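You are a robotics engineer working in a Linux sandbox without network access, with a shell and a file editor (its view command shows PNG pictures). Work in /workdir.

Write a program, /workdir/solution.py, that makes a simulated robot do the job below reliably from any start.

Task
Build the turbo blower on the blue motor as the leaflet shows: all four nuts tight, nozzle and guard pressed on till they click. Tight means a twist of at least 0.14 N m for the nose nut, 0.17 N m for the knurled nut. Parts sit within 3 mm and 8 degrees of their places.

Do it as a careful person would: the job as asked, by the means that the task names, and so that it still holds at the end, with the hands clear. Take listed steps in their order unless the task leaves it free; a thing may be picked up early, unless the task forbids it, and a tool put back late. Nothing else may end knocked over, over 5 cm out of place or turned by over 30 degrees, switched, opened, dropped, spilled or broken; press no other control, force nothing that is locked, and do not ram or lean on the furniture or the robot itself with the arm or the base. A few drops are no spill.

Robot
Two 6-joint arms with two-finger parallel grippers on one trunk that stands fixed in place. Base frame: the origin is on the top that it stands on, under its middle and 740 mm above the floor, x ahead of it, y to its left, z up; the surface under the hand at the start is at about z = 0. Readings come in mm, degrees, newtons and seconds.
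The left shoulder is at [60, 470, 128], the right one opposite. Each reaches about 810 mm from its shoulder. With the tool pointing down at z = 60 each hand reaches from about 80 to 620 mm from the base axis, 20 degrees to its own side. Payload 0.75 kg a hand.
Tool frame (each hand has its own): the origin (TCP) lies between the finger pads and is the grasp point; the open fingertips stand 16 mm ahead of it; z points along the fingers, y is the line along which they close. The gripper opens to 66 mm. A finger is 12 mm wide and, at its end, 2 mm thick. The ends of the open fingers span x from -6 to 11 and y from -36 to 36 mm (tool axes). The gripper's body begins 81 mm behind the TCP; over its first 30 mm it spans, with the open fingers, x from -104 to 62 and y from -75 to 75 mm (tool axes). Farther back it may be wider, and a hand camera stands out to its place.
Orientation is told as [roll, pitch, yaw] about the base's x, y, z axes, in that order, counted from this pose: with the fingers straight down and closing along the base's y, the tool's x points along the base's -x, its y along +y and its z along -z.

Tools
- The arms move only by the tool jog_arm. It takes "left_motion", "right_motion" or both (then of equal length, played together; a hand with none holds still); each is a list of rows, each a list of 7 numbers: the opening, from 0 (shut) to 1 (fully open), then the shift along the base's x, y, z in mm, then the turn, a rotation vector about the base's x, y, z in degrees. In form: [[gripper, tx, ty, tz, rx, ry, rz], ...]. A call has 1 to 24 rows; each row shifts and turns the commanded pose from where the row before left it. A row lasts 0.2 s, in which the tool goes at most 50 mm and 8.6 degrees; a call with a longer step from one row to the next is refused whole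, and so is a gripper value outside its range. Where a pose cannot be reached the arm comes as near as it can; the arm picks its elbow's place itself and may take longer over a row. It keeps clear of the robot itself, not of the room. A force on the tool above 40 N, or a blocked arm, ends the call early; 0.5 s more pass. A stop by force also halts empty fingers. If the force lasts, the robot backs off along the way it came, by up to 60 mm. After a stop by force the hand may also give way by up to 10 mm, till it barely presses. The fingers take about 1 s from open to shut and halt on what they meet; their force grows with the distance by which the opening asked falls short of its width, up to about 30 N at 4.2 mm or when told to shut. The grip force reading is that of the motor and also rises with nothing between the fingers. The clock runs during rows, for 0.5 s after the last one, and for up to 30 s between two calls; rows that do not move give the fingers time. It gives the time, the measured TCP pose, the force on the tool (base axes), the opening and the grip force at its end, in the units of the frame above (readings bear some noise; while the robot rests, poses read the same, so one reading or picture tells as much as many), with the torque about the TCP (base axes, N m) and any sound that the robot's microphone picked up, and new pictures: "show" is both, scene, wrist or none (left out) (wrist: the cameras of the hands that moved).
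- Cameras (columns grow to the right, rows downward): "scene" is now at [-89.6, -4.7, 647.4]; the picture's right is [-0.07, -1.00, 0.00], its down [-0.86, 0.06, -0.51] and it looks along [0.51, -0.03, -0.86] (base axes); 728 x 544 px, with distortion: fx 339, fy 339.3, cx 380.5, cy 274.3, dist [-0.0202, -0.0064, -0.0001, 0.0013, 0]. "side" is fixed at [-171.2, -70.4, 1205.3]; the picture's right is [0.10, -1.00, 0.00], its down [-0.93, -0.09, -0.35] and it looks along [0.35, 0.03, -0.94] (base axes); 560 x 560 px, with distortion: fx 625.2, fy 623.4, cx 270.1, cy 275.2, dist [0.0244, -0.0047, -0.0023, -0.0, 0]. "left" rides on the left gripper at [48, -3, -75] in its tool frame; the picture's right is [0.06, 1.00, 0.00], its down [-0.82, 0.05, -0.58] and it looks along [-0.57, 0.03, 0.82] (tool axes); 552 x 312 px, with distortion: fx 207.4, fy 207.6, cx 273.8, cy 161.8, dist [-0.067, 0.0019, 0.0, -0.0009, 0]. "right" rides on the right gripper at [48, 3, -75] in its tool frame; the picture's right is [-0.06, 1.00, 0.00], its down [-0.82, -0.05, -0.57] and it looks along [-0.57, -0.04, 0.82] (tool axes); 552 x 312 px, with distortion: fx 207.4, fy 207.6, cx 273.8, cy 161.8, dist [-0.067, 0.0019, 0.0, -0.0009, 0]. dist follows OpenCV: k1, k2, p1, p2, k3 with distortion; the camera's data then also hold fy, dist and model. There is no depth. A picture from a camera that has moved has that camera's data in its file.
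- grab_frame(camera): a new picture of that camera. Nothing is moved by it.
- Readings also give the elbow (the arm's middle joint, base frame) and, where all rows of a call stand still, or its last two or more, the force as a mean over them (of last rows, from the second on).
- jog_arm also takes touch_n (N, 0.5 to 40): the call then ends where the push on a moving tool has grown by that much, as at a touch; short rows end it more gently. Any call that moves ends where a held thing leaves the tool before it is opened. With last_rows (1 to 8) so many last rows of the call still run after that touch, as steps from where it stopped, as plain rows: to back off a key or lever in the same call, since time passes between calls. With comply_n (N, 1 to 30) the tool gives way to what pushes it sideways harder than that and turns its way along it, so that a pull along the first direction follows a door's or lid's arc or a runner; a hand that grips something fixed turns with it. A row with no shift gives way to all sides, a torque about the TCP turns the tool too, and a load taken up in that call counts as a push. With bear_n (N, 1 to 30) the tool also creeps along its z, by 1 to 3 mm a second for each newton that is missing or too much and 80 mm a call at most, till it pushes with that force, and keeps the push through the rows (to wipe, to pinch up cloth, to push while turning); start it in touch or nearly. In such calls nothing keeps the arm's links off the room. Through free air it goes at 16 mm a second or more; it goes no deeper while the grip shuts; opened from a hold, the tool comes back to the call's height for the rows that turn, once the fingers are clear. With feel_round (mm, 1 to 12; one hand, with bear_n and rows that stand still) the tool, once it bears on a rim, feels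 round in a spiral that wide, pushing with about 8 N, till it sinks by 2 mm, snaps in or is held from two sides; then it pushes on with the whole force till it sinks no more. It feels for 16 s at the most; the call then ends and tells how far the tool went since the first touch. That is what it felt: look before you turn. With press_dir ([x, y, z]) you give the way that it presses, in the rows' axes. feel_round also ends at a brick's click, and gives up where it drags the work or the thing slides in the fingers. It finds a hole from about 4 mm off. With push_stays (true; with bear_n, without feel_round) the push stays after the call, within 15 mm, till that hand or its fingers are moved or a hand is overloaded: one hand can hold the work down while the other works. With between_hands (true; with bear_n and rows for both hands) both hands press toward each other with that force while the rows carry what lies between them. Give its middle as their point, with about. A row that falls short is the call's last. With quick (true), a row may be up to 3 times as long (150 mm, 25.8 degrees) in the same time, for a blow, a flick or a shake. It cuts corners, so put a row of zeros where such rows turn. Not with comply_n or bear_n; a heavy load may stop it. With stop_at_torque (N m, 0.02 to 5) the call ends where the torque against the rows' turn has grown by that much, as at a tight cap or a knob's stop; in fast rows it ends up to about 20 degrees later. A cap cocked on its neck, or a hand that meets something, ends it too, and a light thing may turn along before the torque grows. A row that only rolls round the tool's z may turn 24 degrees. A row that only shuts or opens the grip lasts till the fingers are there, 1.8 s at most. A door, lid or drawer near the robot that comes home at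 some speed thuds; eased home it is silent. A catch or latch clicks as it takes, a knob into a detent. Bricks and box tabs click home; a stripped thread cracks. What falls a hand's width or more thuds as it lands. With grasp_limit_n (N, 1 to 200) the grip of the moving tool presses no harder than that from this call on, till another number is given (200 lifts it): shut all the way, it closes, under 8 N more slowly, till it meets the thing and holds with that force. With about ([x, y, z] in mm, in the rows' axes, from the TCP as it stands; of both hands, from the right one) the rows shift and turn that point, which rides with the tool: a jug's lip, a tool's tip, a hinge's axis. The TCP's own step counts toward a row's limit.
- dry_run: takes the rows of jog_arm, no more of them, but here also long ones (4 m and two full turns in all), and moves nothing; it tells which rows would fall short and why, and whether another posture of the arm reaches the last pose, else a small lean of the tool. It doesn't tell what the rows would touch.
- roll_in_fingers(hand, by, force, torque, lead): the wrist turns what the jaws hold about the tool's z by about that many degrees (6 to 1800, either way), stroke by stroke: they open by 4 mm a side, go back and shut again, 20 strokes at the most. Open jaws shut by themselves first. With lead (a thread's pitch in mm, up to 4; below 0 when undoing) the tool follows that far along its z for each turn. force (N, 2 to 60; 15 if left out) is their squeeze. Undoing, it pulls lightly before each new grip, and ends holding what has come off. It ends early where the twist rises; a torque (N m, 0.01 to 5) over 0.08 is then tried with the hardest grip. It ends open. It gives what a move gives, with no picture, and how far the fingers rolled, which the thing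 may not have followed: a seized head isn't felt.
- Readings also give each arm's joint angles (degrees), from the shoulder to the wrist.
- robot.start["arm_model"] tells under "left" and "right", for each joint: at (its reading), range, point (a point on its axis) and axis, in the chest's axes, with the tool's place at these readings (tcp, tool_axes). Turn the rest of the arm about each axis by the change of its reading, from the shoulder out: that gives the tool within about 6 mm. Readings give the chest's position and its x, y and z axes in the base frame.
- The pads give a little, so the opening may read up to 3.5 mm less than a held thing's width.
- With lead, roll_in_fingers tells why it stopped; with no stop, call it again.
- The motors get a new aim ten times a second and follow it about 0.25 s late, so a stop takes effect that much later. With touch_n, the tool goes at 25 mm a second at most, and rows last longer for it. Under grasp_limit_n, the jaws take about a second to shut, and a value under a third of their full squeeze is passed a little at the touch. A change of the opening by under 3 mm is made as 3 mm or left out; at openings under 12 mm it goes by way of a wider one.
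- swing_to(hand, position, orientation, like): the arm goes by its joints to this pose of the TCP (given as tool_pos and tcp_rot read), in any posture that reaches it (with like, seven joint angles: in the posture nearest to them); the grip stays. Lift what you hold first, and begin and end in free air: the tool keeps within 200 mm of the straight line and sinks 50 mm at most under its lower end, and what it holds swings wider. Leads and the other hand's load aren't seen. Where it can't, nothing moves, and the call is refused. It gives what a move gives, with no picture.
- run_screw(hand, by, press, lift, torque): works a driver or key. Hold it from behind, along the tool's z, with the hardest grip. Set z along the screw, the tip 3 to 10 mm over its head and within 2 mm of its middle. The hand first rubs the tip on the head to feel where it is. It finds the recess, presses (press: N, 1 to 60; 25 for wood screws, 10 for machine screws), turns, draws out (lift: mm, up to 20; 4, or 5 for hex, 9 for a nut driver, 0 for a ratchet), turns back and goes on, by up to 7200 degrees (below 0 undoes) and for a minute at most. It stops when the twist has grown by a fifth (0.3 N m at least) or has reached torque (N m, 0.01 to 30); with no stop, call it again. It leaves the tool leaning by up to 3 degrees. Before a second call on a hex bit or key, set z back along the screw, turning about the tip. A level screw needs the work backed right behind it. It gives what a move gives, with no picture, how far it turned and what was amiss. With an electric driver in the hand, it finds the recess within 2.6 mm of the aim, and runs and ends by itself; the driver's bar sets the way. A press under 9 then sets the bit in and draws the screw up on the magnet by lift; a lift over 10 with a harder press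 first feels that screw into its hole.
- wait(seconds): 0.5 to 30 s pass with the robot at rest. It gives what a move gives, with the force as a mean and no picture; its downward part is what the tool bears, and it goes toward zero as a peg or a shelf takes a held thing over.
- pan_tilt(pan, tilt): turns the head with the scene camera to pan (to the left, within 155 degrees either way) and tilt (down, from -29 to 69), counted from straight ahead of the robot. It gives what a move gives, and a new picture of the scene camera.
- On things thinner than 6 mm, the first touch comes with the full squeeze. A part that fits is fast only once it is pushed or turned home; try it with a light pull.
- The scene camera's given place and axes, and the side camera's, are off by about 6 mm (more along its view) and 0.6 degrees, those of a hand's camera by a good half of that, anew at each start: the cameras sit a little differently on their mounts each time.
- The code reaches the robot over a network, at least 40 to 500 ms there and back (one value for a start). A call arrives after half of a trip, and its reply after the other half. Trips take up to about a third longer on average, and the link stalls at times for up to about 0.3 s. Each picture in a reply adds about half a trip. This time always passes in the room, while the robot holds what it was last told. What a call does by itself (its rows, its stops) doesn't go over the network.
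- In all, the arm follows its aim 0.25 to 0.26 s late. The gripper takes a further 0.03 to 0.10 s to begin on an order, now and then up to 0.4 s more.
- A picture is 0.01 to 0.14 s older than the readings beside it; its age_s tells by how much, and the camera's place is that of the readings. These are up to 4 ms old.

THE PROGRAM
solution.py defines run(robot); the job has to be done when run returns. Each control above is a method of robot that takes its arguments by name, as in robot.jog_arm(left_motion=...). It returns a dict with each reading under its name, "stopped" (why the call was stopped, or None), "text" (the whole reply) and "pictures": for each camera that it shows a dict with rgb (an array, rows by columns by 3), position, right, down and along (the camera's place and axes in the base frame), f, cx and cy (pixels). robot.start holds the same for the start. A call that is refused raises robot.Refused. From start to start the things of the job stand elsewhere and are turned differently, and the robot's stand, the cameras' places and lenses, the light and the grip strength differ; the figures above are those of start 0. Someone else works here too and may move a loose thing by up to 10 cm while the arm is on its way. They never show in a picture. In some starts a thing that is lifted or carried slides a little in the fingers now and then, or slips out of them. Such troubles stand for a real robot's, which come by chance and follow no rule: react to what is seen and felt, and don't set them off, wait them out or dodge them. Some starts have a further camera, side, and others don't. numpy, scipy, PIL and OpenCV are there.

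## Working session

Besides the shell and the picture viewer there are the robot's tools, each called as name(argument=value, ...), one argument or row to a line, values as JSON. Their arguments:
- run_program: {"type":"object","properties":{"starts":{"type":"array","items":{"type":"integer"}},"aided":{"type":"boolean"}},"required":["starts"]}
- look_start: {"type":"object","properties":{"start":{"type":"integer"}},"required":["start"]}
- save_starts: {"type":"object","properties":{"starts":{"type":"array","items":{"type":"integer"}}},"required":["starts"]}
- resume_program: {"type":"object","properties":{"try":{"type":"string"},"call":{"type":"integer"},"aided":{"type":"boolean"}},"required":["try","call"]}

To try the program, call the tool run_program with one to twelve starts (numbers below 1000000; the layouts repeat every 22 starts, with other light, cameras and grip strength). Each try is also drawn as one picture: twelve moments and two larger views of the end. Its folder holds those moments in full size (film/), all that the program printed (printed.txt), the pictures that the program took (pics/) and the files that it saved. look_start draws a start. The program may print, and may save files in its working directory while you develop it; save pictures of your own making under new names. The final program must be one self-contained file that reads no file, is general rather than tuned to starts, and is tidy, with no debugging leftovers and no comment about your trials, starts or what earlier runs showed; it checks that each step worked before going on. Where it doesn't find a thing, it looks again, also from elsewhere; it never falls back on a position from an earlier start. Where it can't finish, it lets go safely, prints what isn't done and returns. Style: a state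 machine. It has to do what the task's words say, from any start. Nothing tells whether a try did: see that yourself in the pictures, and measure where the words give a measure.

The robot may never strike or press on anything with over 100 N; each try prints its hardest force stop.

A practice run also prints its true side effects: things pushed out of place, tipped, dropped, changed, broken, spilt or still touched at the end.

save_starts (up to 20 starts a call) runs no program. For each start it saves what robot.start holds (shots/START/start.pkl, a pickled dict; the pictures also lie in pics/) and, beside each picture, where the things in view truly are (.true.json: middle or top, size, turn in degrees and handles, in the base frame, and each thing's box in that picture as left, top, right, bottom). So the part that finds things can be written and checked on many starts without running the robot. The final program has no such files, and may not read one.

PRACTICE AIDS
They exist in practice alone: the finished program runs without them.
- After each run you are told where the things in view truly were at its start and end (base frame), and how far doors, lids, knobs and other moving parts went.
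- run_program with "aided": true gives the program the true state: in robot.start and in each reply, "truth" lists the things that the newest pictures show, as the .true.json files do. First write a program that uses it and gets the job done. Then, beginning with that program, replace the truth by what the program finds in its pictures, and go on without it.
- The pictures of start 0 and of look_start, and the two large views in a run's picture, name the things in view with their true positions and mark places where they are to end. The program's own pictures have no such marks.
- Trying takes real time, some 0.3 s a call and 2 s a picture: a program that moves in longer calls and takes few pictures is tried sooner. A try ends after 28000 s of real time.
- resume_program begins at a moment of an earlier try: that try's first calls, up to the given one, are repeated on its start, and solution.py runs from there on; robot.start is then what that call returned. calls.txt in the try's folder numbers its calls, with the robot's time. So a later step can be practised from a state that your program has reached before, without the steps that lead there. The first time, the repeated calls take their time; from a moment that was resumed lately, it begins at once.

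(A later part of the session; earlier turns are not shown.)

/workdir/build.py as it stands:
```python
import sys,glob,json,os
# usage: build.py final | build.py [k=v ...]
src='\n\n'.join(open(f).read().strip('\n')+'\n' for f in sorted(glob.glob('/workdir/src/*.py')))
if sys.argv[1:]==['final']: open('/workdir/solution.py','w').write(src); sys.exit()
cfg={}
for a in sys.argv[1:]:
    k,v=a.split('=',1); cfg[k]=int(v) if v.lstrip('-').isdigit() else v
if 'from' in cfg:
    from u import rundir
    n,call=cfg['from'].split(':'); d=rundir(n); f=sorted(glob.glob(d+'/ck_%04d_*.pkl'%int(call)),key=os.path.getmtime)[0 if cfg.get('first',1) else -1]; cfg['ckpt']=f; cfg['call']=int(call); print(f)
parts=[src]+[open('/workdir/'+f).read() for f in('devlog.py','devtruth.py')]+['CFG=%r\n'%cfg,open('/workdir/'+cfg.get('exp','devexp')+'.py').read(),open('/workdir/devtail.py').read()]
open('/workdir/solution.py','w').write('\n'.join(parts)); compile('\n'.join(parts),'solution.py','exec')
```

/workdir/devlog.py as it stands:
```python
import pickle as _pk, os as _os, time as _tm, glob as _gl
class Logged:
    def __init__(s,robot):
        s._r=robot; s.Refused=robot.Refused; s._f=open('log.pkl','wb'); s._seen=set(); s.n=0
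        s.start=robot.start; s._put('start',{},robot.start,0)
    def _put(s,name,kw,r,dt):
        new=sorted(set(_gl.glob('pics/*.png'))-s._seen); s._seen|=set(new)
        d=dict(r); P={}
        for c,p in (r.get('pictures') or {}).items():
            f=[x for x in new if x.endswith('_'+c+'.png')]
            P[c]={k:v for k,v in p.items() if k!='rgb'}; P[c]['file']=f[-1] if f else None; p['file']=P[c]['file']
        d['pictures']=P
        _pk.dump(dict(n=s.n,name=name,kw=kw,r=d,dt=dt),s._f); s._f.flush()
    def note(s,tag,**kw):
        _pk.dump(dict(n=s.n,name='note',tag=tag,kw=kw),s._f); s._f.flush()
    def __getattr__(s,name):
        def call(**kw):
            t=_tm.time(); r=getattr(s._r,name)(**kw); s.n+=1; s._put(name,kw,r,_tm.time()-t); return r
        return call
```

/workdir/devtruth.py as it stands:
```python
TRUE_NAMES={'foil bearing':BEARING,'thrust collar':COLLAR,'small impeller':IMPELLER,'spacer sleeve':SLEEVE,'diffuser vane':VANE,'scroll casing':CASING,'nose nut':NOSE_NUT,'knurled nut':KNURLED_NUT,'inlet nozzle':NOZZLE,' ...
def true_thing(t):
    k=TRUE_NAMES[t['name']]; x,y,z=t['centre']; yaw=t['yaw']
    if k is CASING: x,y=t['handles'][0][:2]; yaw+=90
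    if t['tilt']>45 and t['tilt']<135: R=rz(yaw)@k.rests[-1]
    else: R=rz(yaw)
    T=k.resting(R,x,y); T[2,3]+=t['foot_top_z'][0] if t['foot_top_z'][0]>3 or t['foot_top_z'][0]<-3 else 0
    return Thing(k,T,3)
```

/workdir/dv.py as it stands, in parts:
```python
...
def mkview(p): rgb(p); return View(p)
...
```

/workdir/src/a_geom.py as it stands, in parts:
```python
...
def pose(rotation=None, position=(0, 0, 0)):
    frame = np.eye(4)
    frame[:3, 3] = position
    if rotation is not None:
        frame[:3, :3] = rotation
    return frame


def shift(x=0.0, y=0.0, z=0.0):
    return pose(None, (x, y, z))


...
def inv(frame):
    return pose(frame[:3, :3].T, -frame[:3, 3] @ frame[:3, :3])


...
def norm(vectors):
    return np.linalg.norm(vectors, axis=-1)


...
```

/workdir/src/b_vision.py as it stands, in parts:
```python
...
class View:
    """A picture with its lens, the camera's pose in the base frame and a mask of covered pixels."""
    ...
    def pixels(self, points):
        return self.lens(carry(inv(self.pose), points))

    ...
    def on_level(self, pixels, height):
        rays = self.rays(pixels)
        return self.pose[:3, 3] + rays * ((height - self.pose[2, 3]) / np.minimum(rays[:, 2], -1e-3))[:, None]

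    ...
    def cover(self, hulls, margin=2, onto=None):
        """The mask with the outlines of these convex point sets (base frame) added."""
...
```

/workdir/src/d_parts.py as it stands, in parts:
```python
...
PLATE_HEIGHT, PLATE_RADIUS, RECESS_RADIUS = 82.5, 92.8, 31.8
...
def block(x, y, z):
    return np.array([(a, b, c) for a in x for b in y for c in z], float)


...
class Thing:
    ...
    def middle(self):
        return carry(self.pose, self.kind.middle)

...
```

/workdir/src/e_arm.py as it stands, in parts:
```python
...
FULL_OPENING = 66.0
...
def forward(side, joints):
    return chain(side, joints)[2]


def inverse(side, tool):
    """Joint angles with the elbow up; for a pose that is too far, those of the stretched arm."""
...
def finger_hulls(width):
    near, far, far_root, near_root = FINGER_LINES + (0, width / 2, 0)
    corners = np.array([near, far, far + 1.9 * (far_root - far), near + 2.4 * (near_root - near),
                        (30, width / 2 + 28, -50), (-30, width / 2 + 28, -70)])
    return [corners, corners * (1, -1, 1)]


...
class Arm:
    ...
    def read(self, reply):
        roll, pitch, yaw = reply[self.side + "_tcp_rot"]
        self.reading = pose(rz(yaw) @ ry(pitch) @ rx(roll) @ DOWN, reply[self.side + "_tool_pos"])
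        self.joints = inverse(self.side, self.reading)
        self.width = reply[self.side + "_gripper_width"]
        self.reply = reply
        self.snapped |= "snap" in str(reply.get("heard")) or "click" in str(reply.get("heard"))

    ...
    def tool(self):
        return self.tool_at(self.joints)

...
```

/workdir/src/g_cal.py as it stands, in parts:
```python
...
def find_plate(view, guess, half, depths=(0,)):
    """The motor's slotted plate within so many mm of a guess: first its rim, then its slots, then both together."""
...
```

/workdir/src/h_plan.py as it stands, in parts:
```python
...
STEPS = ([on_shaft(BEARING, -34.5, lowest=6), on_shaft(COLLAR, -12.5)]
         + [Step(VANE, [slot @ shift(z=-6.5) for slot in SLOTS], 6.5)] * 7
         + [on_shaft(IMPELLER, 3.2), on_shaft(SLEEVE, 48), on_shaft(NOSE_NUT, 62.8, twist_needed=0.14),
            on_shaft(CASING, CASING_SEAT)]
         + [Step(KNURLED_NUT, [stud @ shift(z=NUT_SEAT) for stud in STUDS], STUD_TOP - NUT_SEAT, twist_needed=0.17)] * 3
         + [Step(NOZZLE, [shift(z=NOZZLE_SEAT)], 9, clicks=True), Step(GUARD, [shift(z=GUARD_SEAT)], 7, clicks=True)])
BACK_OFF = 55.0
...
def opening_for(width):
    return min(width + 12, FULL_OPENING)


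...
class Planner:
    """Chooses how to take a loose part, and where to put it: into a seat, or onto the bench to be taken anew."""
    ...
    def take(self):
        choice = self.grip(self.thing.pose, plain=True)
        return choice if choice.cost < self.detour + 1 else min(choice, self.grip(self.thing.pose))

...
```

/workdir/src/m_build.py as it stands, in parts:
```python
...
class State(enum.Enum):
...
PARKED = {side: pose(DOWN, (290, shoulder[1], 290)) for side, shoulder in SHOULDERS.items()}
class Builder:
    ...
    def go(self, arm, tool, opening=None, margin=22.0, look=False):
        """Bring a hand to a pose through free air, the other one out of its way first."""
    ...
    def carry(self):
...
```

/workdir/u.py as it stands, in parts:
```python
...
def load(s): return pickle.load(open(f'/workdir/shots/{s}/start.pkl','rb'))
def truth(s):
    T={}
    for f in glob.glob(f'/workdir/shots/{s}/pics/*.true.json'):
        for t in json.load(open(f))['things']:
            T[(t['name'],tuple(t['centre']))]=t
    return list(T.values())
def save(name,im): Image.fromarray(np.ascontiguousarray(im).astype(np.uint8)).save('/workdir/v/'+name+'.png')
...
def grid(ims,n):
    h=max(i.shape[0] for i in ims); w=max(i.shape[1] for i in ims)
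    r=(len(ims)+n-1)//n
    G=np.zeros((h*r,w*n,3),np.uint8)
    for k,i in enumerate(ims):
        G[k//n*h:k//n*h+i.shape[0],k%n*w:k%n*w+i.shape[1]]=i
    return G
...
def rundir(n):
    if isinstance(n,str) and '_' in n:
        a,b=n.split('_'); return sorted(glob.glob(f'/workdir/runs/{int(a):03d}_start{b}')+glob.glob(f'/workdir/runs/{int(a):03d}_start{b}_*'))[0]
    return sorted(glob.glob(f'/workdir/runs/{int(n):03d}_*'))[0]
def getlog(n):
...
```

```bash
cd /workdir && python -c "
from dv import *
ims=[load(s)['pictures']['scene']['rgb'][40:420] for s in (0,1,5,8,13,17)]
save('a',grid(ims,2))
import json
print(open(glob.glob('shots/8/pics/*scene.true.json')[0]).read()[:1500])
"
```

```text
{"time_s": 0.0, "things": [{"name": "foil bearing", "centre": [431.0, 38.0, 11.0], "size": [26.0, 26.0, 22.0], "yaw": 135.0, "tilt": 0, "foot_top_z": [0.0, 22.0], "box": [331, 205, 342, 220]}, {"name": "thrust collar", "centre": [271.0, 111.0, 8.0], "size": [36.0, 36.0, 16.0], "yaw": -2.0, "tilt": 0, "foot_top_z": [0.0, 16.0], "box": [292, 273, 311, 291]}, {"name": "small impeller", "centre": [40.0, 129.0, 23.0], "size": [72.0, 72.0, 45.0], "yaw": 35.0, "tilt": 0, "foot_top_z": [0.0, 45.0], "handles": [[40.0, 129.0, 39.0]], "box": [264, 384, 311, 431]}, {"name": "spacer sleeve", "centre": [387.0, -200.0, 8.0], "size": [16.0, 16.0, 15.0], "yaw": 27.0, "tilt": 0, "foot_top_z": [0.0, 15.0], "box": [446, 217, 455, 228]}, {"name": "diffuser vane", "centre": [170.0, 287.0, 12.0], "size": [30.0, 9.0, 24.0], "yaw": -157.0, "tilt": 0, "foot_top_z": [0.0, 24.0], "box": [195, 328, 207, 348]}, {"name": "diffuser vane", "centre": [394.0, 449.0, 12.0], "size": [30.0, 9.0, 24.0], "yaw": 24.0, "tilt": 0, "foot_top_z": [0.0, 24.0], "box": [131, 231, 142, 249]}, {"name": "diffuser vane", "centre":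 [79.0, 257.0, 12.0], "size": [30.0, 9.0, 24.0], "yaw": 28.0, "tilt": 0, "foot_top_z": [0.0, 24.0], "box": [203, 379, 217, 398]}, {"name": "diffuser vane", "centre": [421.0, 355.0, 14.0], "size": [30.0, 9.0, 24.0], "yaw": -13.0, "tilt": 10, "foot_top_z": [0.0, 28.0], "box": [179, 217, 191, 234]}, {"name": "diffuser vane", "centre": [473.0, 381.0, 12.0], "size": [30.0, 9.0, 24.0], "yaw": 179.0, "tilt":
```

View /workdir/v/a.png

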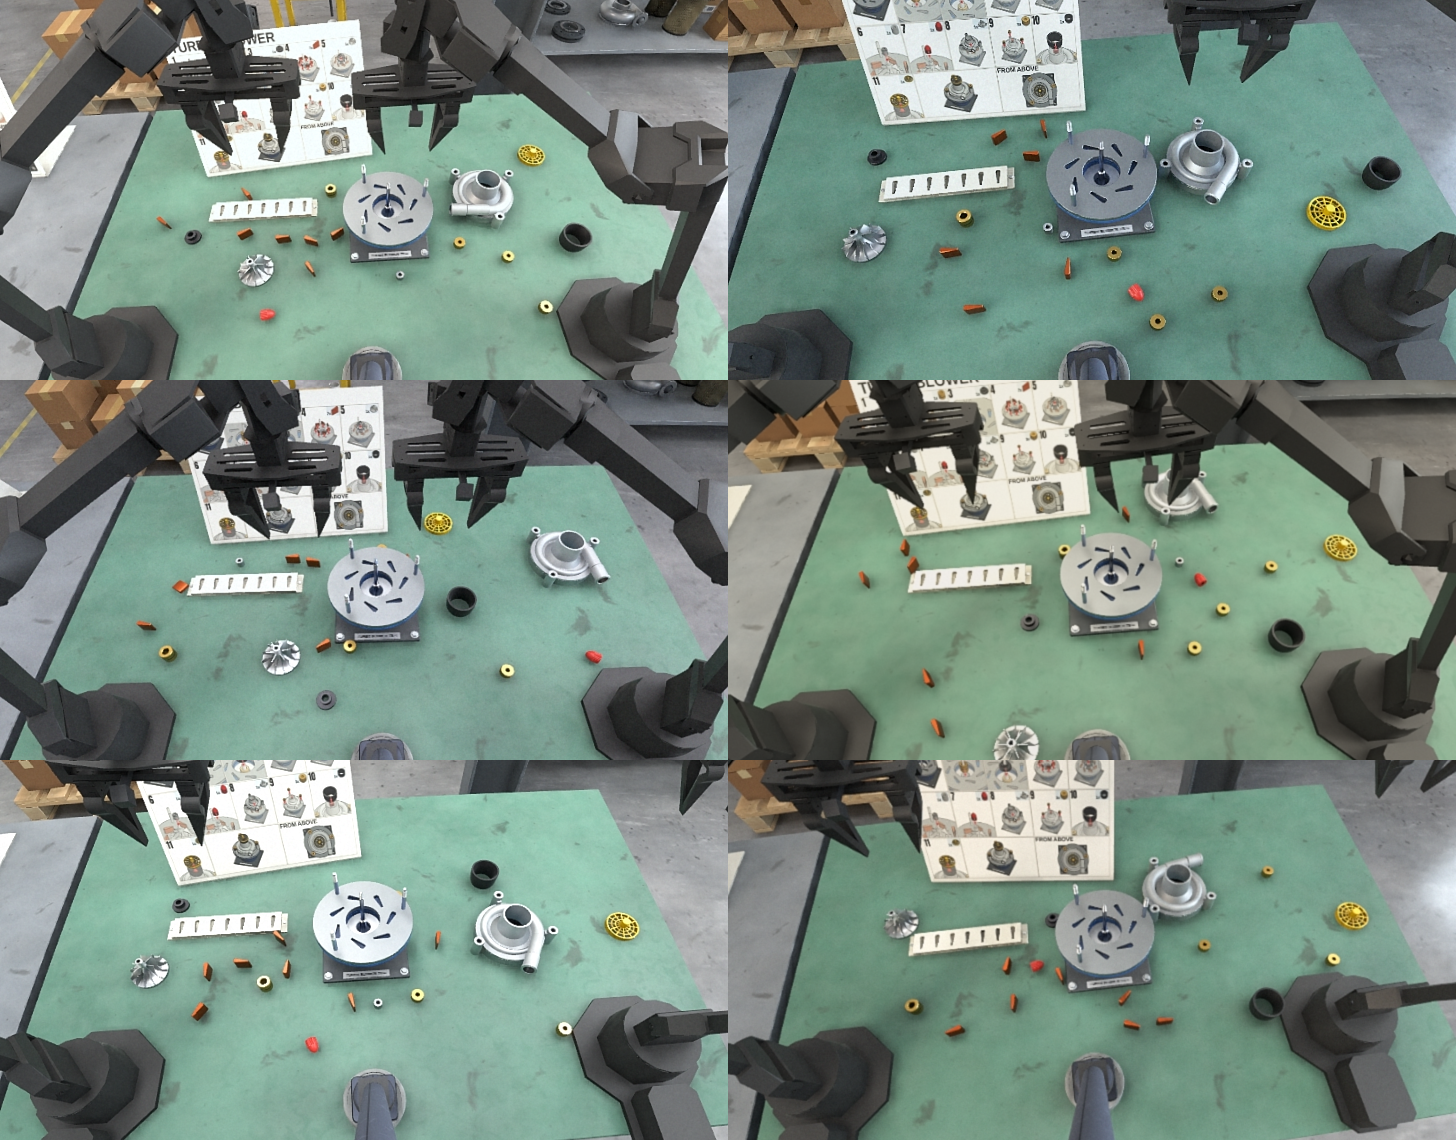

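```bash
cd /workdir && python -c "
from dv import *
import collections
np.set_printoptions(precision=0,suppress=True,linewidth=200)
for s in range(22):
    S=load(s); T=truth(s); c=collections.Counter(t['name'] for t in T)
    P=np.array([t['centre'] for t in T if t['name']!='leaflet'])
    print(s,np.array(S['left_tool_pos']),np.array(S['right_tool_pos']),np.array(S['left_tcp_rot']),'n',len(T),P[:,:2].min(0),P[:,:2].max(0),[k[6:] for k in c if k.startswith(('inlet','leaf'))],[(t['centre'],t['yaw']) for t in T if t['name']=='leaflet'])
"
```

```text
0 [259. 131. 327.] [281. -75. 298.] [0. 0. 0.] n 16 [ 108. -344.] [429. 457.] [] []
1 [396. 470. 294.] [ 297. -193.  299.] [0. 1. 0.] n 16 [  73. -255.] [490. 377.] [] []
2 [317. 274. 300.] [280. -76. 298.] [0. 0. 0.] n 16 [ -37. -306.] [467. 487.] [] []
3 [309. 283. 300.] [ 301. -470.  326.] [0. 0. 0.] n 16 [  64. -204.] [446. 534.] [] []
4 [303. 185. 299.] [ 300. -470.  326.] [ 0.  0. -0.] n 16 [  84. -389.] [491. 413.] [] []
5 [267. 113. 298.] [274. -97. 298.] [1. 0. 0.] n 16 [ 121. -431.] [467. 470.] [] []
6 [266. 115. 299.] [ 266. -116.  298.] [ 0.  0. -0.] n 16 [  90. -437.] [447. 341.] [] []
7 [345. 297. 299.] [ 300. -470.  326.] [ 0.  0. -0.] n 16 [  20. -124.] [519. 557.] [] []
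8 [309. 173. 299.] [277. -86. 297.] [0. 0. 0.] n 16 [  40. -387.] [577. 449.] [] []
9 [324. 332. 300.] [ 300. -470.  326.] [0. 0. 0.] n 16 [  37. -330.] [528. 501.] [] []
10 [300. 470. 326.] [ 300. -470.  326.] [ 0.  0. -0.] n 16 [ 116. -500.] [556. 287.] [] []
11 [315. 362. 299.] [ 300. -470.  326.] [ 0.  0. -0.] n 16 [  98. -370.] [531. 490.] [] []
12 [268. 111. 298.] [ 266. -116.  298.] [0. 0. 0.] n 16 [  34. -346.] [504. 448.] [] []
13 [278. 220. 333.] [ 301. -470.  326.] [ 0.  0. -0.] n 16 [ 104. -350.] [449. 430.] [] []
14 [303. 184. 298.] [282. -68. 298.] [1. 0. 0.] n 16 [ 108. -454.] [515. 398.] [] []
15 [258. 133. 299.] [ 263. -122.  298.] [0. 0. 0.] n 16 [  85. -480.] [480. 371.] [] []
16 [272. 103. 299.] [275. -92. 298.] [1. 0. 0.] n 16 [ 142. -327.] [484. 441.] [] []
17 [280. 218. 320.] [ 300. -470.  326.] [0. 0. 0.] n 16 [ 100. -509.] [428. 383.] [] []
18 [289. 204. 299.] [284. -57. 298.] [ 0.  0. -0.] n 16 [ 122. -349.] [491. 562.] [] []
19 [274.  96. 298.] [ 269. -108.  318.] [0. 0. 0.] n 16 [  80. -249.] [472. 526.] [] []
20 [287. 208. 300.] [286. -50. 297.] [ 0.  0. -0.] n 16 [  59. -155.] [505. 503.] [] []
21 [283. 214. 299.] [284. -62. 297.] [0. 0. 0.] n 16 [ 140. -337.] [505. 506.] [] []
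```

```bash
cd /workdir && cat > exp2.py <<'EOF'
class Dev(Builder):
    def stop(s): return False
    def survey(s):
        v=View(s.robot.start['pictures']['scene']); f=find_plate(v,shift(310,0,PLATE_HEIGHT),170); p=v.on_level(v.pixels(f.pose[:3,3]),PLATE_HEIGHT)[0]
        s.room.motor=shift(*p); s.room.furniture=[block((490,650),(-70,480),(0,290)),block((355,405),(p[1]+160,p[1]+410),(0,10))]
        for a in s.arms: s.go(a,PARKED[a.side],FULL_OPENING)
        r=s.robot.pan_tilt(pan=0,tilt=59)
        s.robot.note('scene')
        seen={}
        for t in r['truth']:
            if t['name'] in TRUE_NAMES: seen[t['name'],tuple(t['centre'])]=t
        s.room.loose=[true_thing(t) for t in seen.values()]
        return State.CALIBRATE
    def next(s):
        s.robot.note('cal',offsets={a.side:a.offsets for a in s.arms},mount={a.side:a.mount for a in s.arms},nominal={a.side:a.nominal_mount for a in s.arms},motor=s.room.motor)
        todo=[]
        for t in s.room.loose:
            st=[x for x in STEPS if x.kind is t.kind][0]
            c=Planner(s.arms,s.room,st,st.seats,t).take()
            print(t.kind.name,t.middle,c.cost)
            if np.isfinite(c.cost): todo.append((c.arm.side,t,c))
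        for side,t,c in sorted(todo,key=lambda e:(e[0]=='left',e[1].middle[1])):
            try: s.go(c.arm,c.tool@shift(z=-BACK_OFF-8),opening_for(c.width),look=True); s.robot.note('close',kind=t.kind.name,pose=t.pose)
            except (Blocked,Halted) as e: print(e)
        s.robot.note('end')
        return State.FINISH
EOF
python build.py exp=exp2
```

```text
(no output)
```

run_program(
  starts=[1,2,5,7,8,10,13,17,18,20],
  aided=true,
)

```text
start 1: the program ran to its end; ended at 219 s after 56 calls; force stops 0; side effects: none; picture: runs/023_start1/film.png
truly, at the start (base frame, mm): foil bearing middle [300.0, 197.0, 11.0], turned -122.0 degrees; thrust collar middle [467.0, 377.0, 8.0], turned -102.0 degrees; small impeller middle [276.0, 372.0, 23.0], turned -131.0 degrees; spacer sleeve middle [264.0, 52.0, 8.0], turned 65.0 degrees; diffuser vane middle [181.0, 23.0, 12.0], turned 171.0 degrees; diffuser vane middle [428.0, 5.0, 3.0], turned 80.0 degrees; diffuser vane middle [235.0, 219.0, 12.0], turned 87.0 degrees; diffuser vane middle [130.0, 176.0, 12.0], turned 89.0 degrees; diffuser vane middle [481.0, 135.0, 12.0], turned 123.0 degrees; diffuser vane middle [424.0, 74.0, 12.0], turned -97.0 degrees; diffuser vane middle [490.0, 46.0, 12.0], turned 9.0 degrees; scroll casing middle [363.0, -255.0, 35.0], turned -129.0 degrees; nose nut middle [124.0, -84.0, 10.0], turned -153.0 degrees; knurled nut middle [198.0, -56.0, 9.0], turned 124.0 degrees; knurled nut middle [73.0, -107.0, 9.0], turned 33.0 degrees; knurled nut middle [106.0, -215.0, 9.0], turned 101.0 degrees
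truly, at the end (base frame, mm): foil bearing middle [300.0, 197.0, 11.0], turned -122.0 degrees; thrust collar middle [467.0, 377.0, 8.0], turned -102.0 degrees; small impeller middle [276.0, 372.0, 23.0], turned -131.0 degrees; spacer sleeve middle [264.0, 52.0, 8.0], turned 65.0 degrees; diffuser vane middle [181.0, 23.0, 12.0], turned 171.0 degrees; diffuser vane middle [428.0, 5.0, 3.0], turned 80.0 degrees; diffuser vane middle [235.0, 219.0, 12.0], turned 87.0 degrees; diffuser vane middle [130.0, 176.0, 12.0], turned 89.0 degrees; diffuser vane middle [481.0, 135.0, 12.0], turned 123.0 degrees; diffuser vane middle [424.0, 74.0, 12.0], turned -97.0 degrees; diffuser vane middle [490.0, 46.0, 12.0], turned 9.0 degrees; scroll casing middle [276.0, -274.0, 35.0], turned -130.0 degrees; nose nut middle [124.0, -84.0, 10.0], turned -153.0 degrees; knurled nut middle [198.0, -56.0, 9.0], turned 124.0 degrees; knurled nut middle [73.0, -107.0, 9.0], turned 33.0 degrees; knurled nut middle [106.0, -215.0, 9.0], turned 101.0 degrees
end DONE left 18 calls 56

start 2: the program ran to its end; ended at 229 s after 57 calls; force stops 0; side effects: none; picture: runs/023_start2/film.png
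truly, at the start (base frame, mm): foil bearing middle [191.0, 250.0, 11.0], turned -141.0 degrees; thrust collar middle [276.0, 487.0, 8.0], turned 101.0 degrees; small impeller middle [-37.0, 239.0, 23.0], turned 121.0 degrees; spacer sleeve middle [467.0, 223.0, 8.0], turned 94.0 degrees; diffuser vane middle [269.0, 176.0, 12.0], turned -146.0 degrees; diffuser vane middle [398.0, 163.0, 12.0], turned -48.0 degrees; diffuser vane middle [391.0, 346.0, 12.0], turned 109.0 degrees; diffuser vane middle [241.0, 341.0, 12.0], turned -61.0 degrees; diffuser vane middle [462.0, 464.0, 12.0], turned -180.0 degrees; diffuser vane middle [92.0, 44.0, 12.0], turned -143.0 degrees; diffuser vane middle [348.0, 170.0, 12.0], turned 146.0 degrees; scroll casing middle [386.0, -131.0, 35.0], turned 80.0 degrees; nose nut middle [338.0, -301.0, 10.0], turned 150.0 degrees; knurled nut middle [158.0, -306.0, 9.0], turned 104.0 degrees; knurled nut middle [144.0, -127.0, 9.0], turned -35.0 degrees; knurled nut middle [202.0, -113.0, 9.0], turned 161.0 degrees
truly, at the end (base frame, mm): foil bearing middle [191.0, 250.0, 11.0], turned -141.0 degrees; thrust collar middle [276.0, 487.0, 8.0], turned 101.0 degrees; small impeller middle [-37.0, 239.0, 23.0], turned 121.0 degrees; spacer sleeve middle [467.0, 223.0, 8.0], turned 94.0 degrees; diffuser vane middle [269.0, 176.0, 12.0], turned -146.0 degrees; diffuser vane middle [398.0, 163.0, 12.0], turned -48.0 degrees; diffuser vane middle [391.0, 346.0, 12.0], turned 109.0 degrees; diffuser vane middle [241.0, 341.0, 12.0], turned -61.0 degrees; diffuser vane middle [462.0, 464.0, 12.0], turned -180.0 degrees; diffuser vane middle [92.0, 44.0, 12.0], turned -143.0 degrees; diffuser vane middle [348.0, 170.0, 12.0], turned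 146.0 degrees; scroll casing middle [386.0, -131.0, 35.0], turned 80.0 degrees; nose nut middle [338.0, -301.0, 10.0], turned 150.0 degrees; knurled nut middle [158.0, -306.0, 9.0], turned 104.0 degrees; knurled nut middle [144.0, -127.0, 9.0], turned -35.0 degrees; knurled nut middle [202.0, -113.0, 9.0], turned 161.0 degrees
end DONE left 18 calls 57

start 5: the program ran to its end; ended at 215 s after 54 calls; force stops 0; side effects: none; picture: runs/023_start5/film.png
truly, at the start (base frame, mm): foil bearing middle [219.0, 409.0, 11.0], turned 39.0 degrees; thrust collar middle [121.0, 98.0, 8.0], turned 174.0 degrees; small impeller middle [208.0, 188.0, 23.0], turned 108.0 degrees; spacer sleeve middle [445.0, 306.0, 8.0], turned 74.0 degrees; diffuser vane middle [226.0, 106.0, 12.0], turned -55.0 degrees; diffuser vane middle [282.0, 470.0, 12.0], turned 79.0 degrees; diffuser vane middle [386.0, 430.0, 3.0], turned -124.0 degrees; diffuser vane middle [434.0, 139.0, 12.0], turned 76.0 degrees; diffuser vane middle [446.0, 185.0, 12.0], turned -86.0 degrees; diffuser vane middle [420.0, -6.0, 12.0], turned 89.0 degrees; diffuser vane middle [430.0, -75.0, 12.0], turned -170.0 degrees; scroll casing middle [427.0, -431.0, 35.0], turned -86.0 degrees; nose nut middle [188.0, -415.0, 10.0], turned 59.0 degrees; knurled nut middle [222.0, 54.0, 9.0], turned 152.0 degrees; knurled nut middle [162.0, -240.0, 9.0], turned 98.0 degrees; knurled nut middle [467.0, -16.0, 9.0], turned 15.0 degrees
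truly, at the end (base frame, mm): foil bearing middle [219.0, 409.0, 11.0], turned 39.0 degrees; thrust collar middle [121.0, 98.0, 8.0], turned 174.0 degrees; small impeller middle [208.0, 188.0, 23.0], turned 108.0 degrees; spacer sleeve middle [445.0, 306.0, 8.0], turned 74.0 degrees; diffuser vane middle [226.0, 106.0, 12.0], turned -55.0 degrees; diffuser vane middle [282.0, 470.0, 12.0], turned 79.0 degrees; diffuser vane middle [386.0, 430.0, 3.0], turned -124.0 degrees; diffuser vane middle [434.0, 139.0, 12.0], turned 76.0 degrees; diffuser vane middle [446.0, 185.0, 12.0], turned -86.0 degrees; diffuser vane middle [420.0, -6.0, 12.0], turned 89.0 degrees; diffuser vane middle [430.0, -75.0, 12.0], turned -170.0 degrees; scroll casing middle [427.0, -431.0, 35.0], turned -86.0 degrees; nose nut middle [188.0, -415.0, 10.0], turned 59.0 degrees; knurled nut middle [222.0, 54.0, 9.0], turned 152.0 degrees; knurled nut middle [162.0, -240.0, 9.0], turned 98.0 degrees; knurled nut middle [467.0, -16.0, 9.0], turned 15.0 degrees
end DONE left 18 calls 54

start 7: the program ran to its end; ended at 199 s after 51 calls; force stops 0; side effects: none; picture: runs/023_start7/film.png
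truly, at the start (base frame, mm): foil bearing middle [261.0, 557.0, 11.0], turned -8.0 degrees; thrust collar middle [20.0, 152.0, 8.0], turned -140.0 degrees; small impeller middle [264.0, 276.0, 23.0], turned -68.0 degrees; spacer sleeve middle [519.0, 107.0, 8.0], turned 37.0 degrees; diffuser vane middle [483.0, 131.0, 12.0], turned -109.0 degrees; diffuser vane middle [372.0, 198.0, 12.0], turned -26.0 degrees; diffuser vane middle [213.0, 389.0, 12.0], turned -131.0 degrees; diffuser vane middle [111.0, 158.0, 12.0], turned 166.0 degrees; diffuser vane middle [201.0, 185.0, 12.0], turned 162.0 degrees; diffuser vane middle [453.0, 305.0, 12.0], turned -131.0 degrees; diffuser vane middle [330.0, -68.0, 12.0], turned 12.0 degrees; scroll casing middle [467.0, -124.0, 35.0], turned -163.0 degrees; nose nut middle [461.0, 66.0, 10.0], turned -45.0 degrees; knurled nut middle [46.0, -79.0, 9.0], turned 115.0 degrees; knurled nut middle [218.0, 133.0, 9.0], turned 111.0 degrees; knurled nut middle [175.0, 78.0, 9.0], turned -134.0 degrees
truly, at the end (base frame, mm): foil bearing middle [261.0, 557.0, 11.0], turned -8.0 degrees; thrust collar middle [20.0, 152.0, 8.0], turned -140.0 degrees; small impeller middle [264.0, 276.0, 23.0], turned -68.0 degrees; spacer sleeve middle [519.0, 107.0, 8.0], turned 37.0 degrees; diffuser vane middle [483.0, 131.0, 12.0], turned -109.0 degrees; diffuser vane middle [213.0, 389.0, 12.0], turned -131.0 degrees; diffuser vane middle [111.0, 158.0, 12.0], turned 166.0 degrees; diffuser vane middle [201.0, 185.0, 12.0], turned 162.0 degrees; diffuser vane middle [453.0, 305.0, 12.0], turned -131.0 degrees; diffuser vane middle [330.0, -68.0, 12.0], turned 12.0 degrees; scroll casing middle [467.0, -124.0, 35.0], turned -163.0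 degrees; nose nut middle [461.0, 66.0, 10.0], turned -45.0 degrees; knurled nut middle [46.0, -79.0, 9.0], turned 115.0 degrees; knurled nut middle [218.0, 133.0, 9.0], turned 111.0 degrees; knurled nut middle [175.0, 78.0, 9.0], turned -134.0 degrees; inlet nozzle middle [318.0, -385.0, 18.0], turned -7.0 degrees
end DONE left 18 calls 51

start 8: the program ran to its end; ended at 229 s after 58 calls; force stops 0; side effects: none; picture: runs/023_start8/film.png
truly, at the start (base frame, mm): foil bearing middle [431.0, 38.0, 11.0], turned 135.0 degrees; thrust collar middle [271.0, 111.0, 8.0], turned -2.0 degrees; small impeller middle [40.0, 129.0, 23.0], turned 35.0 degrees; spacer sleeve middle [387.0, -200.0, 8.0], turned 27.0 degrees; diffuser vane middle [170.0, 287.0, 12.0], turned -157.0 degrees; diffuser vane middle [394.0, 449.0, 12.0], turned 24.0 degrees; diffuser vane middle [79.0, 257.0, 12.0], turned 28.0 degrees; diffuser vane middle [421.0, 355.0, 14.0], turned -13.0 degrees; diffuser vane middle [473.0, 381.0, 12.0], turned 179.0 degrees; diffuser vane middle [527.0, -104.0, 12.0], turned 19.0 degrees; diffuser vane middle [192.0, -94.0, 12.0], turned -1.0 degrees; scroll casing middle [577.0, -232.0, 35.0], turned -76.0 degrees; nose nut middle [340.0, -234.0, 10.0], turned 19.0 degrees; knurled nut middle [263.0, -263.0, 9.0], turned -150.0 degrees; knurled nut middle [186.0, -191.0, 9.0], turned -72.0 degrees; knurled nut middle [355.0, -387.0, 9.0], turned -96.0 degrees
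truly, at the end (base frame, mm): foil bearing middle [431.0, 38.0, 11.0], turned 135.0 degrees; thrust collar middle [271.0, 111.0, 8.0], turned -2.0 degrees; small impeller middle [40.0, 129.0, 23.0], turned 35.0 degrees; spacer sleeve middle [387.0, -200.0, 8.0], turned 27.0 degrees; diffuser vane middle [170.0, 287.0, 12.0], turned -157.0 degrees; diffuser vane middle [394.0, 449.0, 12.0], turned 24.0 degrees; diffuser vane middle [79.0, 257.0, 12.0], turned 28.0 degrees; diffuser vane middle [421.0, 355.0, 14.0], turned -13.0 degrees; diffuser vane middle [473.0, 381.0, 12.0], turned 179.0 degrees; diffuser vane middle [527.0, -104.0, 12.0], turned 19.0 degrees; diffuser vane middle [192.0, -94.0, 12.0], turned -1.0 degrees; scroll casing middle [577.0, -232.0, 35.0], turned -76.0 degrees; nose nut middle [316.0, -329.0, 10.0], turned -37.0 degrees; knurled nut middle [263.0, -263.0, 9.0], turned -150.0 degrees; knurled nut middle [186.0, -191.0, 9.0], turned -72.0 degrees; knurled nut middle [355.0, -387.0, 9.0], turned -96.0 degrees
end DONE left 18 calls 58

start 10: the program ran to its end; ended at 224 s after 59 calls; force stops 0; side effects: none; picture: runs/023_start10/film.png
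truly, at the start (base frame, mm): foil bearing middle [239.0, -199.0, 11.0], turned -22.0 degrees; thrust collar middle [243.0, 82.0, 8.0], turned -71.0 degrees; small impeller middle [116.0, 287.0, 23.0], turned 38.0 degrees; spacer sleeve middle [135.0, -121.0, 8.0], turned -172.0 degrees; diffuser vane middle [277.0, 149.0, 12.0], turned 122.0 degrees; diffuser vane middle [181.0, 44.0, 12.0], turned -164.0 degrees; diffuser vane middle [431.0, -85.0, 12.0], turned -80.0 degrees; diffuser vane middle [464.0, 145.0, 12.0], turned -100.0 degrees; diffuser vane middle [311.0, -3.0, 12.0], turned 0.0 degrees; diffuser vane middle [197.0, -53.0, 12.0], turned -101.0 degrees; diffuser vane middle [518.0, -124.0, 12.0], turned -46.0 degrees; scroll casing middle [556.0, -290.0, 35.0], turned 55.0 degrees; nose nut middle [308.0, -235.0, 10.0], turned 144.0 degrees; knurled nut middle [326.0, -440.0, 9.0], turned 27.0 degrees; knurled nut middle [179.0, -195.0, 9.0], turned -22.0 degrees; knurled nut middle [413.0, -500.0, 9.0], turned 57.0 degrees
truly, at the end (base frame, mm): foil bearing middle [239.0, -199.0, 11.0], turned -22.0 degrees; thrust collar middle [243.0, 82.0, 8.0], turned -71.0 degrees; small impeller middle [116.0, 287.0, 23.0], turned 38.0 degrees; spacer sleeve middle [135.0, -121.0, 8.0], turned -172.0 degrees; diffuser vane middle [277.0, 149.0, 12.0], turned 122.0 degrees; diffuser vane middle [181.0, 44.0, 12.0], turned -164.0 degrees; diffuser vane middle [431.0, -85.0, 12.0], turned -80.0 degrees; diffuser vane middle [464.0, 145.0, 12.0], turned -100.0 degrees; diffuser vane middle [311.0, -3.0, 12.0], turned 0.0 degrees; diffuser vane middle [197.0, -53.0, 12.0], turned -101.0 degrees; diffuser vane middle [518.0, -124.0, 12.0], turned -46.0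 degrees; scroll casing middle [556.0, -290.0, 35.0], turned 55.0 degrees; nose nut middle [308.0, -235.0, 10.0], turned 144.0 degrees; knurled nut middle [326.0, -440.0, 9.0], turned 27.0 degrees; knurled nut middle [179.0, -195.0, 9.0], turned -22.0 degrees; knurled nut middle [413.0, -500.0, 9.0], turned 57.0 degrees
end DONE left 18 calls 59

start 13: the program ran to its end; ended at 212 s after 56 calls; force stops 0; side effects: none; picture: runs/023_start13/film.png
truly, at the start (base frame, mm): foil bearing middle [238.0, 196.0, 11.0], turned 54.0 degrees; thrust collar middle [449.0, 396.0, 8.0], turned 69.0 degrees; small impeller middle [286.0, 430.0, 23.0], turned -91.0 degrees; spacer sleeve middle [181.0, -18.0, 8.0], turned -155.0 degrees; diffuser vane middle [339.0, 171.0, 12.0], turned 41.0 degrees; diffuser vane middle [187.0, 314.0, 12.0], turned -30.0 degrees; diffuser vane middle [185.0, 30.0, 12.0], turned 14.0 degrees; diffuser vane middle [266.0, 154.0, 12.0], turned 169.0 degrees; diffuser vane middle [271.0, 310.0, 12.0], turned 3.0 degrees; diffuser vane middle [286.0, 242.0, 12.0], turned 81.0 degrees; diffuser vane middle [312.0, -148.0, 12.0], turned -13.0 degrees; scroll casing middle [312.0, -303.0, 35.0], turned -117.0 degrees; nose nut middle [107.0, 103.0, 10.0], turned -159.0 degrees; knurled nut middle [430.0, -75.0, 9.0], turned 120.0 degrees; knurled nut middle [190.0, -93.0, 9.0], turned 171.0 degrees; knurled nut middle [104.0, -350.0, 9.0], turned 112.0 degrees
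truly, at the end (base frame, mm): foil bearing middle [238.0, 196.0, 11.0], turned 54.0 degrees; thrust collar middle [449.0, 396.0, 8.0], turned 69.0 degrees; small impeller middle [286.0, 430.0, 23.0], turned -91.0 degrees; spacer sleeve middle [181.0, -18.0, 8.0], turned -155.0 degrees; diffuser vane middle [339.0, 171.0, 12.0], turned 41.0 degrees; diffuser vane middle [187.0, 314.0, 12.0], turned -30.0 degrees; diffuser vane middle [185.0, 30.0, 12.0], turned 14.0 degrees; diffuser vane middle [266.0, 154.0, 12.0], turned 169.0 degrees; diffuser vane middle [271.0, 310.0, 12.0], turned 3.0 degrees; diffuser vane middle [286.0, 242.0, 12.0], turned 81.0 degrees; diffuser vane middle [312.0, -148.0, 12.0], turned -13.0 degrees; scroll casing middle [312.0, -303.0, 35.0], turned -117.0 degrees; nose nut middle [107.0, 103.0, 10.0], turned -159.0 degrees; knurled nut middle [430.0, -75.0, 9.0], turned 120.0 degrees; knurled nut middle [190.0, -93.0, 9.0], turned 171.0 degrees; knurled nut middle [104.0, -350.0, 9.0], turned 112.0 degrees
end DONE left 18 calls 56

start 17: the program ran to its end; ended at 213 s after 54 calls; force stops 0; side effects: none; picture: runs/023_start17/film.png
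truly, at the start (base frame, mm): foil bearing middle [189.0, 333.0, 11.0], turned 126.0 degrees; thrust collar middle [361.0, 53.0, 8.0], turned 72.0 degrees; small impeller middle [393.0, 383.0, 23.0], turned 17.0 degrees; spacer sleeve middle [374.0, -14.0, 8.0], turned 153.0 degrees; diffuser vane middle [129.0, 250.0, 12.0], turned -73.0 degrees; diffuser vane middle [256.0, 150.0, 12.0], turned 163.0 degrees; diffuser vane middle [219.0, 46.0, 12.0], turned 16.0 degrees; diffuser vane middle [172.0, 139.0, 12.0], turned -6.0 degrees; diffuser vane middle [157.0, -75.0, 12.0], turned 133.0 degrees; diffuser vane middle [100.0, -80.0, 12.0], turned 63.0 degrees; diffuser vane middle [101.0, -143.0, 12.0], turned 86.0 degrees; scroll casing middle [406.0, -222.0, 35.0], turned 11.0 degrees; nose nut middle [251.0, 90.0, 10.0], turned -74.0 degrees; knurled nut middle [188.0, -509.0, 9.0], turned -61.0 degrees; knurled nut middle [253.0, -255.0, 9.0], turned 69.0 degrees; knurled nut middle [428.0, -445.0, 9.0], turned -55.0 degrees
truly, at the end (base frame, mm): foil bearing middle [189.0, 333.0, 11.0], turned 126.0 degrees; thrust collar middle [361.0, 53.0, 8.0], turned 72.0 degrees; small impeller middle [393.0, 383.0, 23.0], turned 17.0 degrees; spacer sleeve middle [374.0, -14.0, 8.0], turned 153.0 degrees; diffuser vane middle [129.0, 250.0, 12.0], turned -73.0 degrees; diffuser vane middle [256.0, 150.0, 12.0], turned 163.0 degrees; diffuser vane middle [219.0, 46.0, 12.0], turned 16.0 degrees; diffuser vane middle [172.0, 139.0, 12.0], turned -6.0 degrees; diffuser vane middle [157.0, -75.0, 12.0], turned 133.0 degrees; diffuser vane middle [100.0, -80.0, 12.0], turned 63.0 degrees; diffuser vane middle [101.0, -143.0, 12.0], turned 86.0 degrees; scroll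 casing middle [406.0, -222.0, 35.0], turned 11.0 degrees; nose nut middle [251.0, 90.0, 10.0], turned -74.0 degrees; knurled nut middle [188.0, -509.0, 9.0], turned -61.0 degrees; knurled nut middle [253.0, -255.0, 9.0], turned 69.0 degrees; knurled nut middle [428.0, -445.0, 9.0], turned -55.0 degrees
end DONE left 18 calls 54

start 18: the program ran to its end; ended at 223 s after 57 calls; force stops 0; side effects: none; picture: runs/023_start18/film.png
truly, at the start (base frame, mm): foil bearing middle [449.0, 351.0, 11.0], turned -141.0 degrees; thrust collar middle [216.0, 280.0, 8.0], turned -5.0 degrees; small impeller middle [330.0, 562.0, 23.0], turned 160.0 degrees; spacer sleeve middle [240.0, -68.0, 8.0], turned -81.0 degrees; diffuser vane middle [407.0, 162.0, 12.0], turned -33.0 degrees; diffuser vane middle [161.0, 389.0, 12.0], turned 114.0 degrees; diffuser vane middle [349.0, 160.0, 12.0], turned -78.0 degrees; diffuser vane middle [485.0, -20.0, 12.0], turned -155.0 degrees; diffuser vane middle [197.0, 165.0, 12.0], turned 24.0 degrees; diffuser vane middle [276.0, 277.0, 12.0], turned -99.0 degrees; diffuser vane middle [491.0, -68.0, 12.0], turned 127.0 degrees; scroll casing middle [359.0, -226.0, 35.0], turned -10.0 degrees; nose nut middle [215.0, 79.0, 10.0], turned -157.0 degrees; knurled nut middle [122.0, -213.0, 9.0], turned -144.0 degrees; knurled nut middle [166.0, -348.0, 9.0], turned -50.0 degrees; knurled nut middle [396.0, -349.0, 9.0], turned 111.0 degrees
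truly, at the end (base frame, mm): foil bearing middle [449.0, 351.0, 11.0], turned -141.0 degrees; thrust collar middle [216.0, 280.0, 8.0], turned -5.0 degrees; small impeller middle [330.0, 562.0, 23.0], turned 160.0 degrees; spacer sleeve middle [327.0, -77.0, 8.0], turned -74.0 degrees; diffuser vane middle [407.0, 162.0, 12.0], turned -33.0 degrees; diffuser vane middle [161.0, 389.0, 12.0], turned 114.0 degrees; diffuser vane middle [349.0, 160.0, 12.0], turned -78.0 degrees; diffuser vane middle [485.0, -20.0, 12.0], turned -155.0 degrees; diffuser vane middle [197.0, 165.0, 12.0], turned 24.0 degrees; diffuser vane middle [276.0, 277.0, 12.0], turned -99.0 degrees; diffuser vane middle [491.0, -68.0, 12.0], turned 127.0 degrees; scroll casing middle [359.0, -226.0, 35.0], turned -10.0 degrees; nose nut middle [215.0, 79.0, 10.0], turned -157.0 degrees; knurled nut middle [122.0, -213.0, 9.0], turned -144.0 degrees; knurled nut middle [166.0, -348.0, 9.0], turned -50.0 degrees; knurled nut middle [396.0, -349.0, 9.0], turned 111.0 degrees
end DONE left 18 calls 57

start 20: the program ran to its end; ended at 180 s after 48 calls; force stops 0; side effects: none; picture: runs/023_start20/film.png
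truly, at the start (base frame, mm): foil bearing middle [293.0, 297.0, 11.0], turned 2.0 degrees; thrust collar middle [505.0, 7.0, 8.0], turned -158.0 degrees; small impeller middle [258.0, 491.0, 23.0], turned 10.0 degrees; spacer sleeve middle [329.0, 383.0, 8.0], turned -83.0 degrees; diffuser vane middle [59.0, 135.0, 12.0], turned -124.0 degrees; diffuser vane middle [485.0, 314.0, 12.0], turned 8.0 degrees; diffuser vane middle [318.0, 246.0, 12.0], turned -57.0 degrees; diffuser vane middle [218.0, 222.0, 12.0], turned -115.0 degrees; diffuser vane middle [135.0, 302.0, 12.0], turned -27.0 degrees; diffuser vane middle [331.0, 503.0, 12.0], turned -18.0 degrees; diffuser vane middle [466.0, 106.0, 12.0], turned -87.0 degrees; scroll casing middle [446.0, -124.0, 35.0], turned -173.0 degrees; nose nut middle [138.0, -155.0, 10.0], turned -44.0 degrees; knurled nut middle [224.0, -87.0, 9.0], turned 141.0 degrees; knurled nut middle [213.0, -141.0, 9.0], turned 70.0 degrees; knurled nut middle [151.0, 108.0, 9.0], turned 155.0 degrees
truly, at the end (base frame, mm): foil bearing middle [293.0, 297.0, 11.0], turned 2.0 degrees; thrust collar middle [505.0, 7.0, 8.0], turned -158.0 degrees; small impeller middle [258.0, 491.0, 23.0], turned 10.0 degrees; spacer sleeve middle [329.0, 383.0, 8.0], turned -83.0 degrees; diffuser vane middle [59.0, 135.0, 12.0], turned -124.0 degrees; diffuser vane middle [485.0, 314.0, 12.0], turned 8.0 degrees; diffuser vane middle [318.0, 246.0, 12.0], turned -57.0 degrees; diffuser vane middle [218.0, 222.0, 12.0], turned -115.0 degrees; diffuser vane middle [135.0, 302.0, 12.0], turned -27.0 degrees; diffuser vane middle [331.0, 503.0, 12.0], turned -18.0 degrees; diffuser vane middle [466.0, 106.0, 12.0], turned -87.0 degrees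; scroll casing middle [439.0, -178.0, 35.0], turned -176.0 degrees; nose nut middle [138.0, -155.0, 10.0], turned -44.0 degrees; knurled nut middle [224.0, -87.0, 9.0], turned 141.0 degrees; knurled nut middle [213.0, -141.0, 9.0], turned 70.0 degrees; knurled nut middle [151.0, 108.0, 9.0], turned 155.0 degrees
end DONE left 18 calls 48
```

```bash
cd /workdir && cat > ds.py <<'EOF'
from dv import *
import pickle,sys
np.set_printoptions(precision=1,suppress=True,linewidth=200)
exec(open('/workdir/devtruth.py').read())
class FakeRobot: pass
def dataset(run):
    L=getlog(run); R=FakeRobot(); R.start=L[0]['r']
    for p in R.start['pictures'].values():
        if not p['file']: p['file']=glob.glob(rundir(run)+'/pics/000_*')[0]
    cal=[e for e in L if e['name']=='note' and e['tag']=='cal'][0]['kw']
    out=[]
    for i,e in enumerate(L):
        if 'r' not in e or i==0: continue
        for cam,p in e['r']['pictures'].items():
            v=mkview(p); v.cam=cam; v.n=e['n']; v.truth=e['r'].get('truth',[]); v.reply=e['r']
            if cam!='scene':
                v.joints=inverse(cam,v.pose@inv(cal['nominal'][cam])); v.tool=forward(cam,v.joints+cal['offsets'][cam]); v.pose=v.tool@cal['mount'][cam]
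                v.covered=v.cover([carry(v.tool,h) for h in finger_hulls(e['r'][cam+'_gripper_width'])],3)
            nx=[x for x in L[i+1:i+3] if x['name']=='note' and x['tag']=='close' and x['n']==e['n']]
            v.close=nx[0]['kw'] if nx else None
            out.append(v)
    return out,cal
STARTS=[1,2,5,7,8,10,13,17,18,20]
if __name__=='__main__':
    for s in STARTS:
        L=getlog('23_%d'%s); last={}
        for i,e in enumerate(L):
            if 'r' not in e: continue
            for t in e['r'].get('truth',[]):
                if t['name'] in('diffuser vane','knurled nut'): continue
                c=np.array(t['centre'])
                if t['name'] in last and norm(c-last[t['name']][0])>5:
                    print(s,t['name'],last[t['name']],c,e['n'])
                    for x in L:
                        if 'r' in x and last[t['name']][1]<=x['n']<=e['n']: print('    ',x['n'],x['name'],np.array(x['r']['left_tool_pos']),np.array(x['r']['right_tool_pos']))
                last[t['name']]=(c,e['n'])
        if s==1: print([t for e in L if 'r' in e for t in e['r'].get('truth',[]) if t['name'] not in TRUE_NAMES][:40:8])
EOF
python ds.py
```

```text
1 scroll casing (array([ 363., -255.,   35.]), 32) [ 276. -274.   35.] 33
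     32 jog_arm [284.8 466.5 297.2] [ 365.  -263.4  130.3]
     33 jog_arm [284.7 466.5 297.3] [ 158.9 -206.8  101.4]
[]
8 nose nut (array([ 340., -234.,   10.]), 33) [ 333. -303.   10.] 34
     33 jog_arm [281.3 478.5 295.3] [ 259.5 -252.1   93.4]
     34 jog_arm [281.1 478.6 295.4] [ 342.1 -214.8   82.3]
8 nose nut (array([ 333., -303.,   10.]), 34) [ 316. -329.   10.] 35
     34 jog_arm [281.1 478.6 295.4] [ 342.1 -214.8   82.3]
     35 jog_arm [281.1 478.7 295.5] [ 396.3 -223.5   59.6]
18 spacer sleeve (array([240., -68.,   8.]), 40) [327. -77.   8.] 41
     40 jog_arm [335.9  55.7 214.7] [ 280.  -464.2  290. ]
     41 jog_arm [233.4 -65.   86.9] [ 279.7 -464.3  290. ]
20 scroll casing (array([ 446., -124.,   35.]), 30) [ 439. -178.   35.] 31
     30 jog_arm [288.3 475.3 296.7] [313.  -88.6 203.9]
     31 jog_arm [288.1 475.4 296.7] [ 171.4 -198.1   51.3]
```

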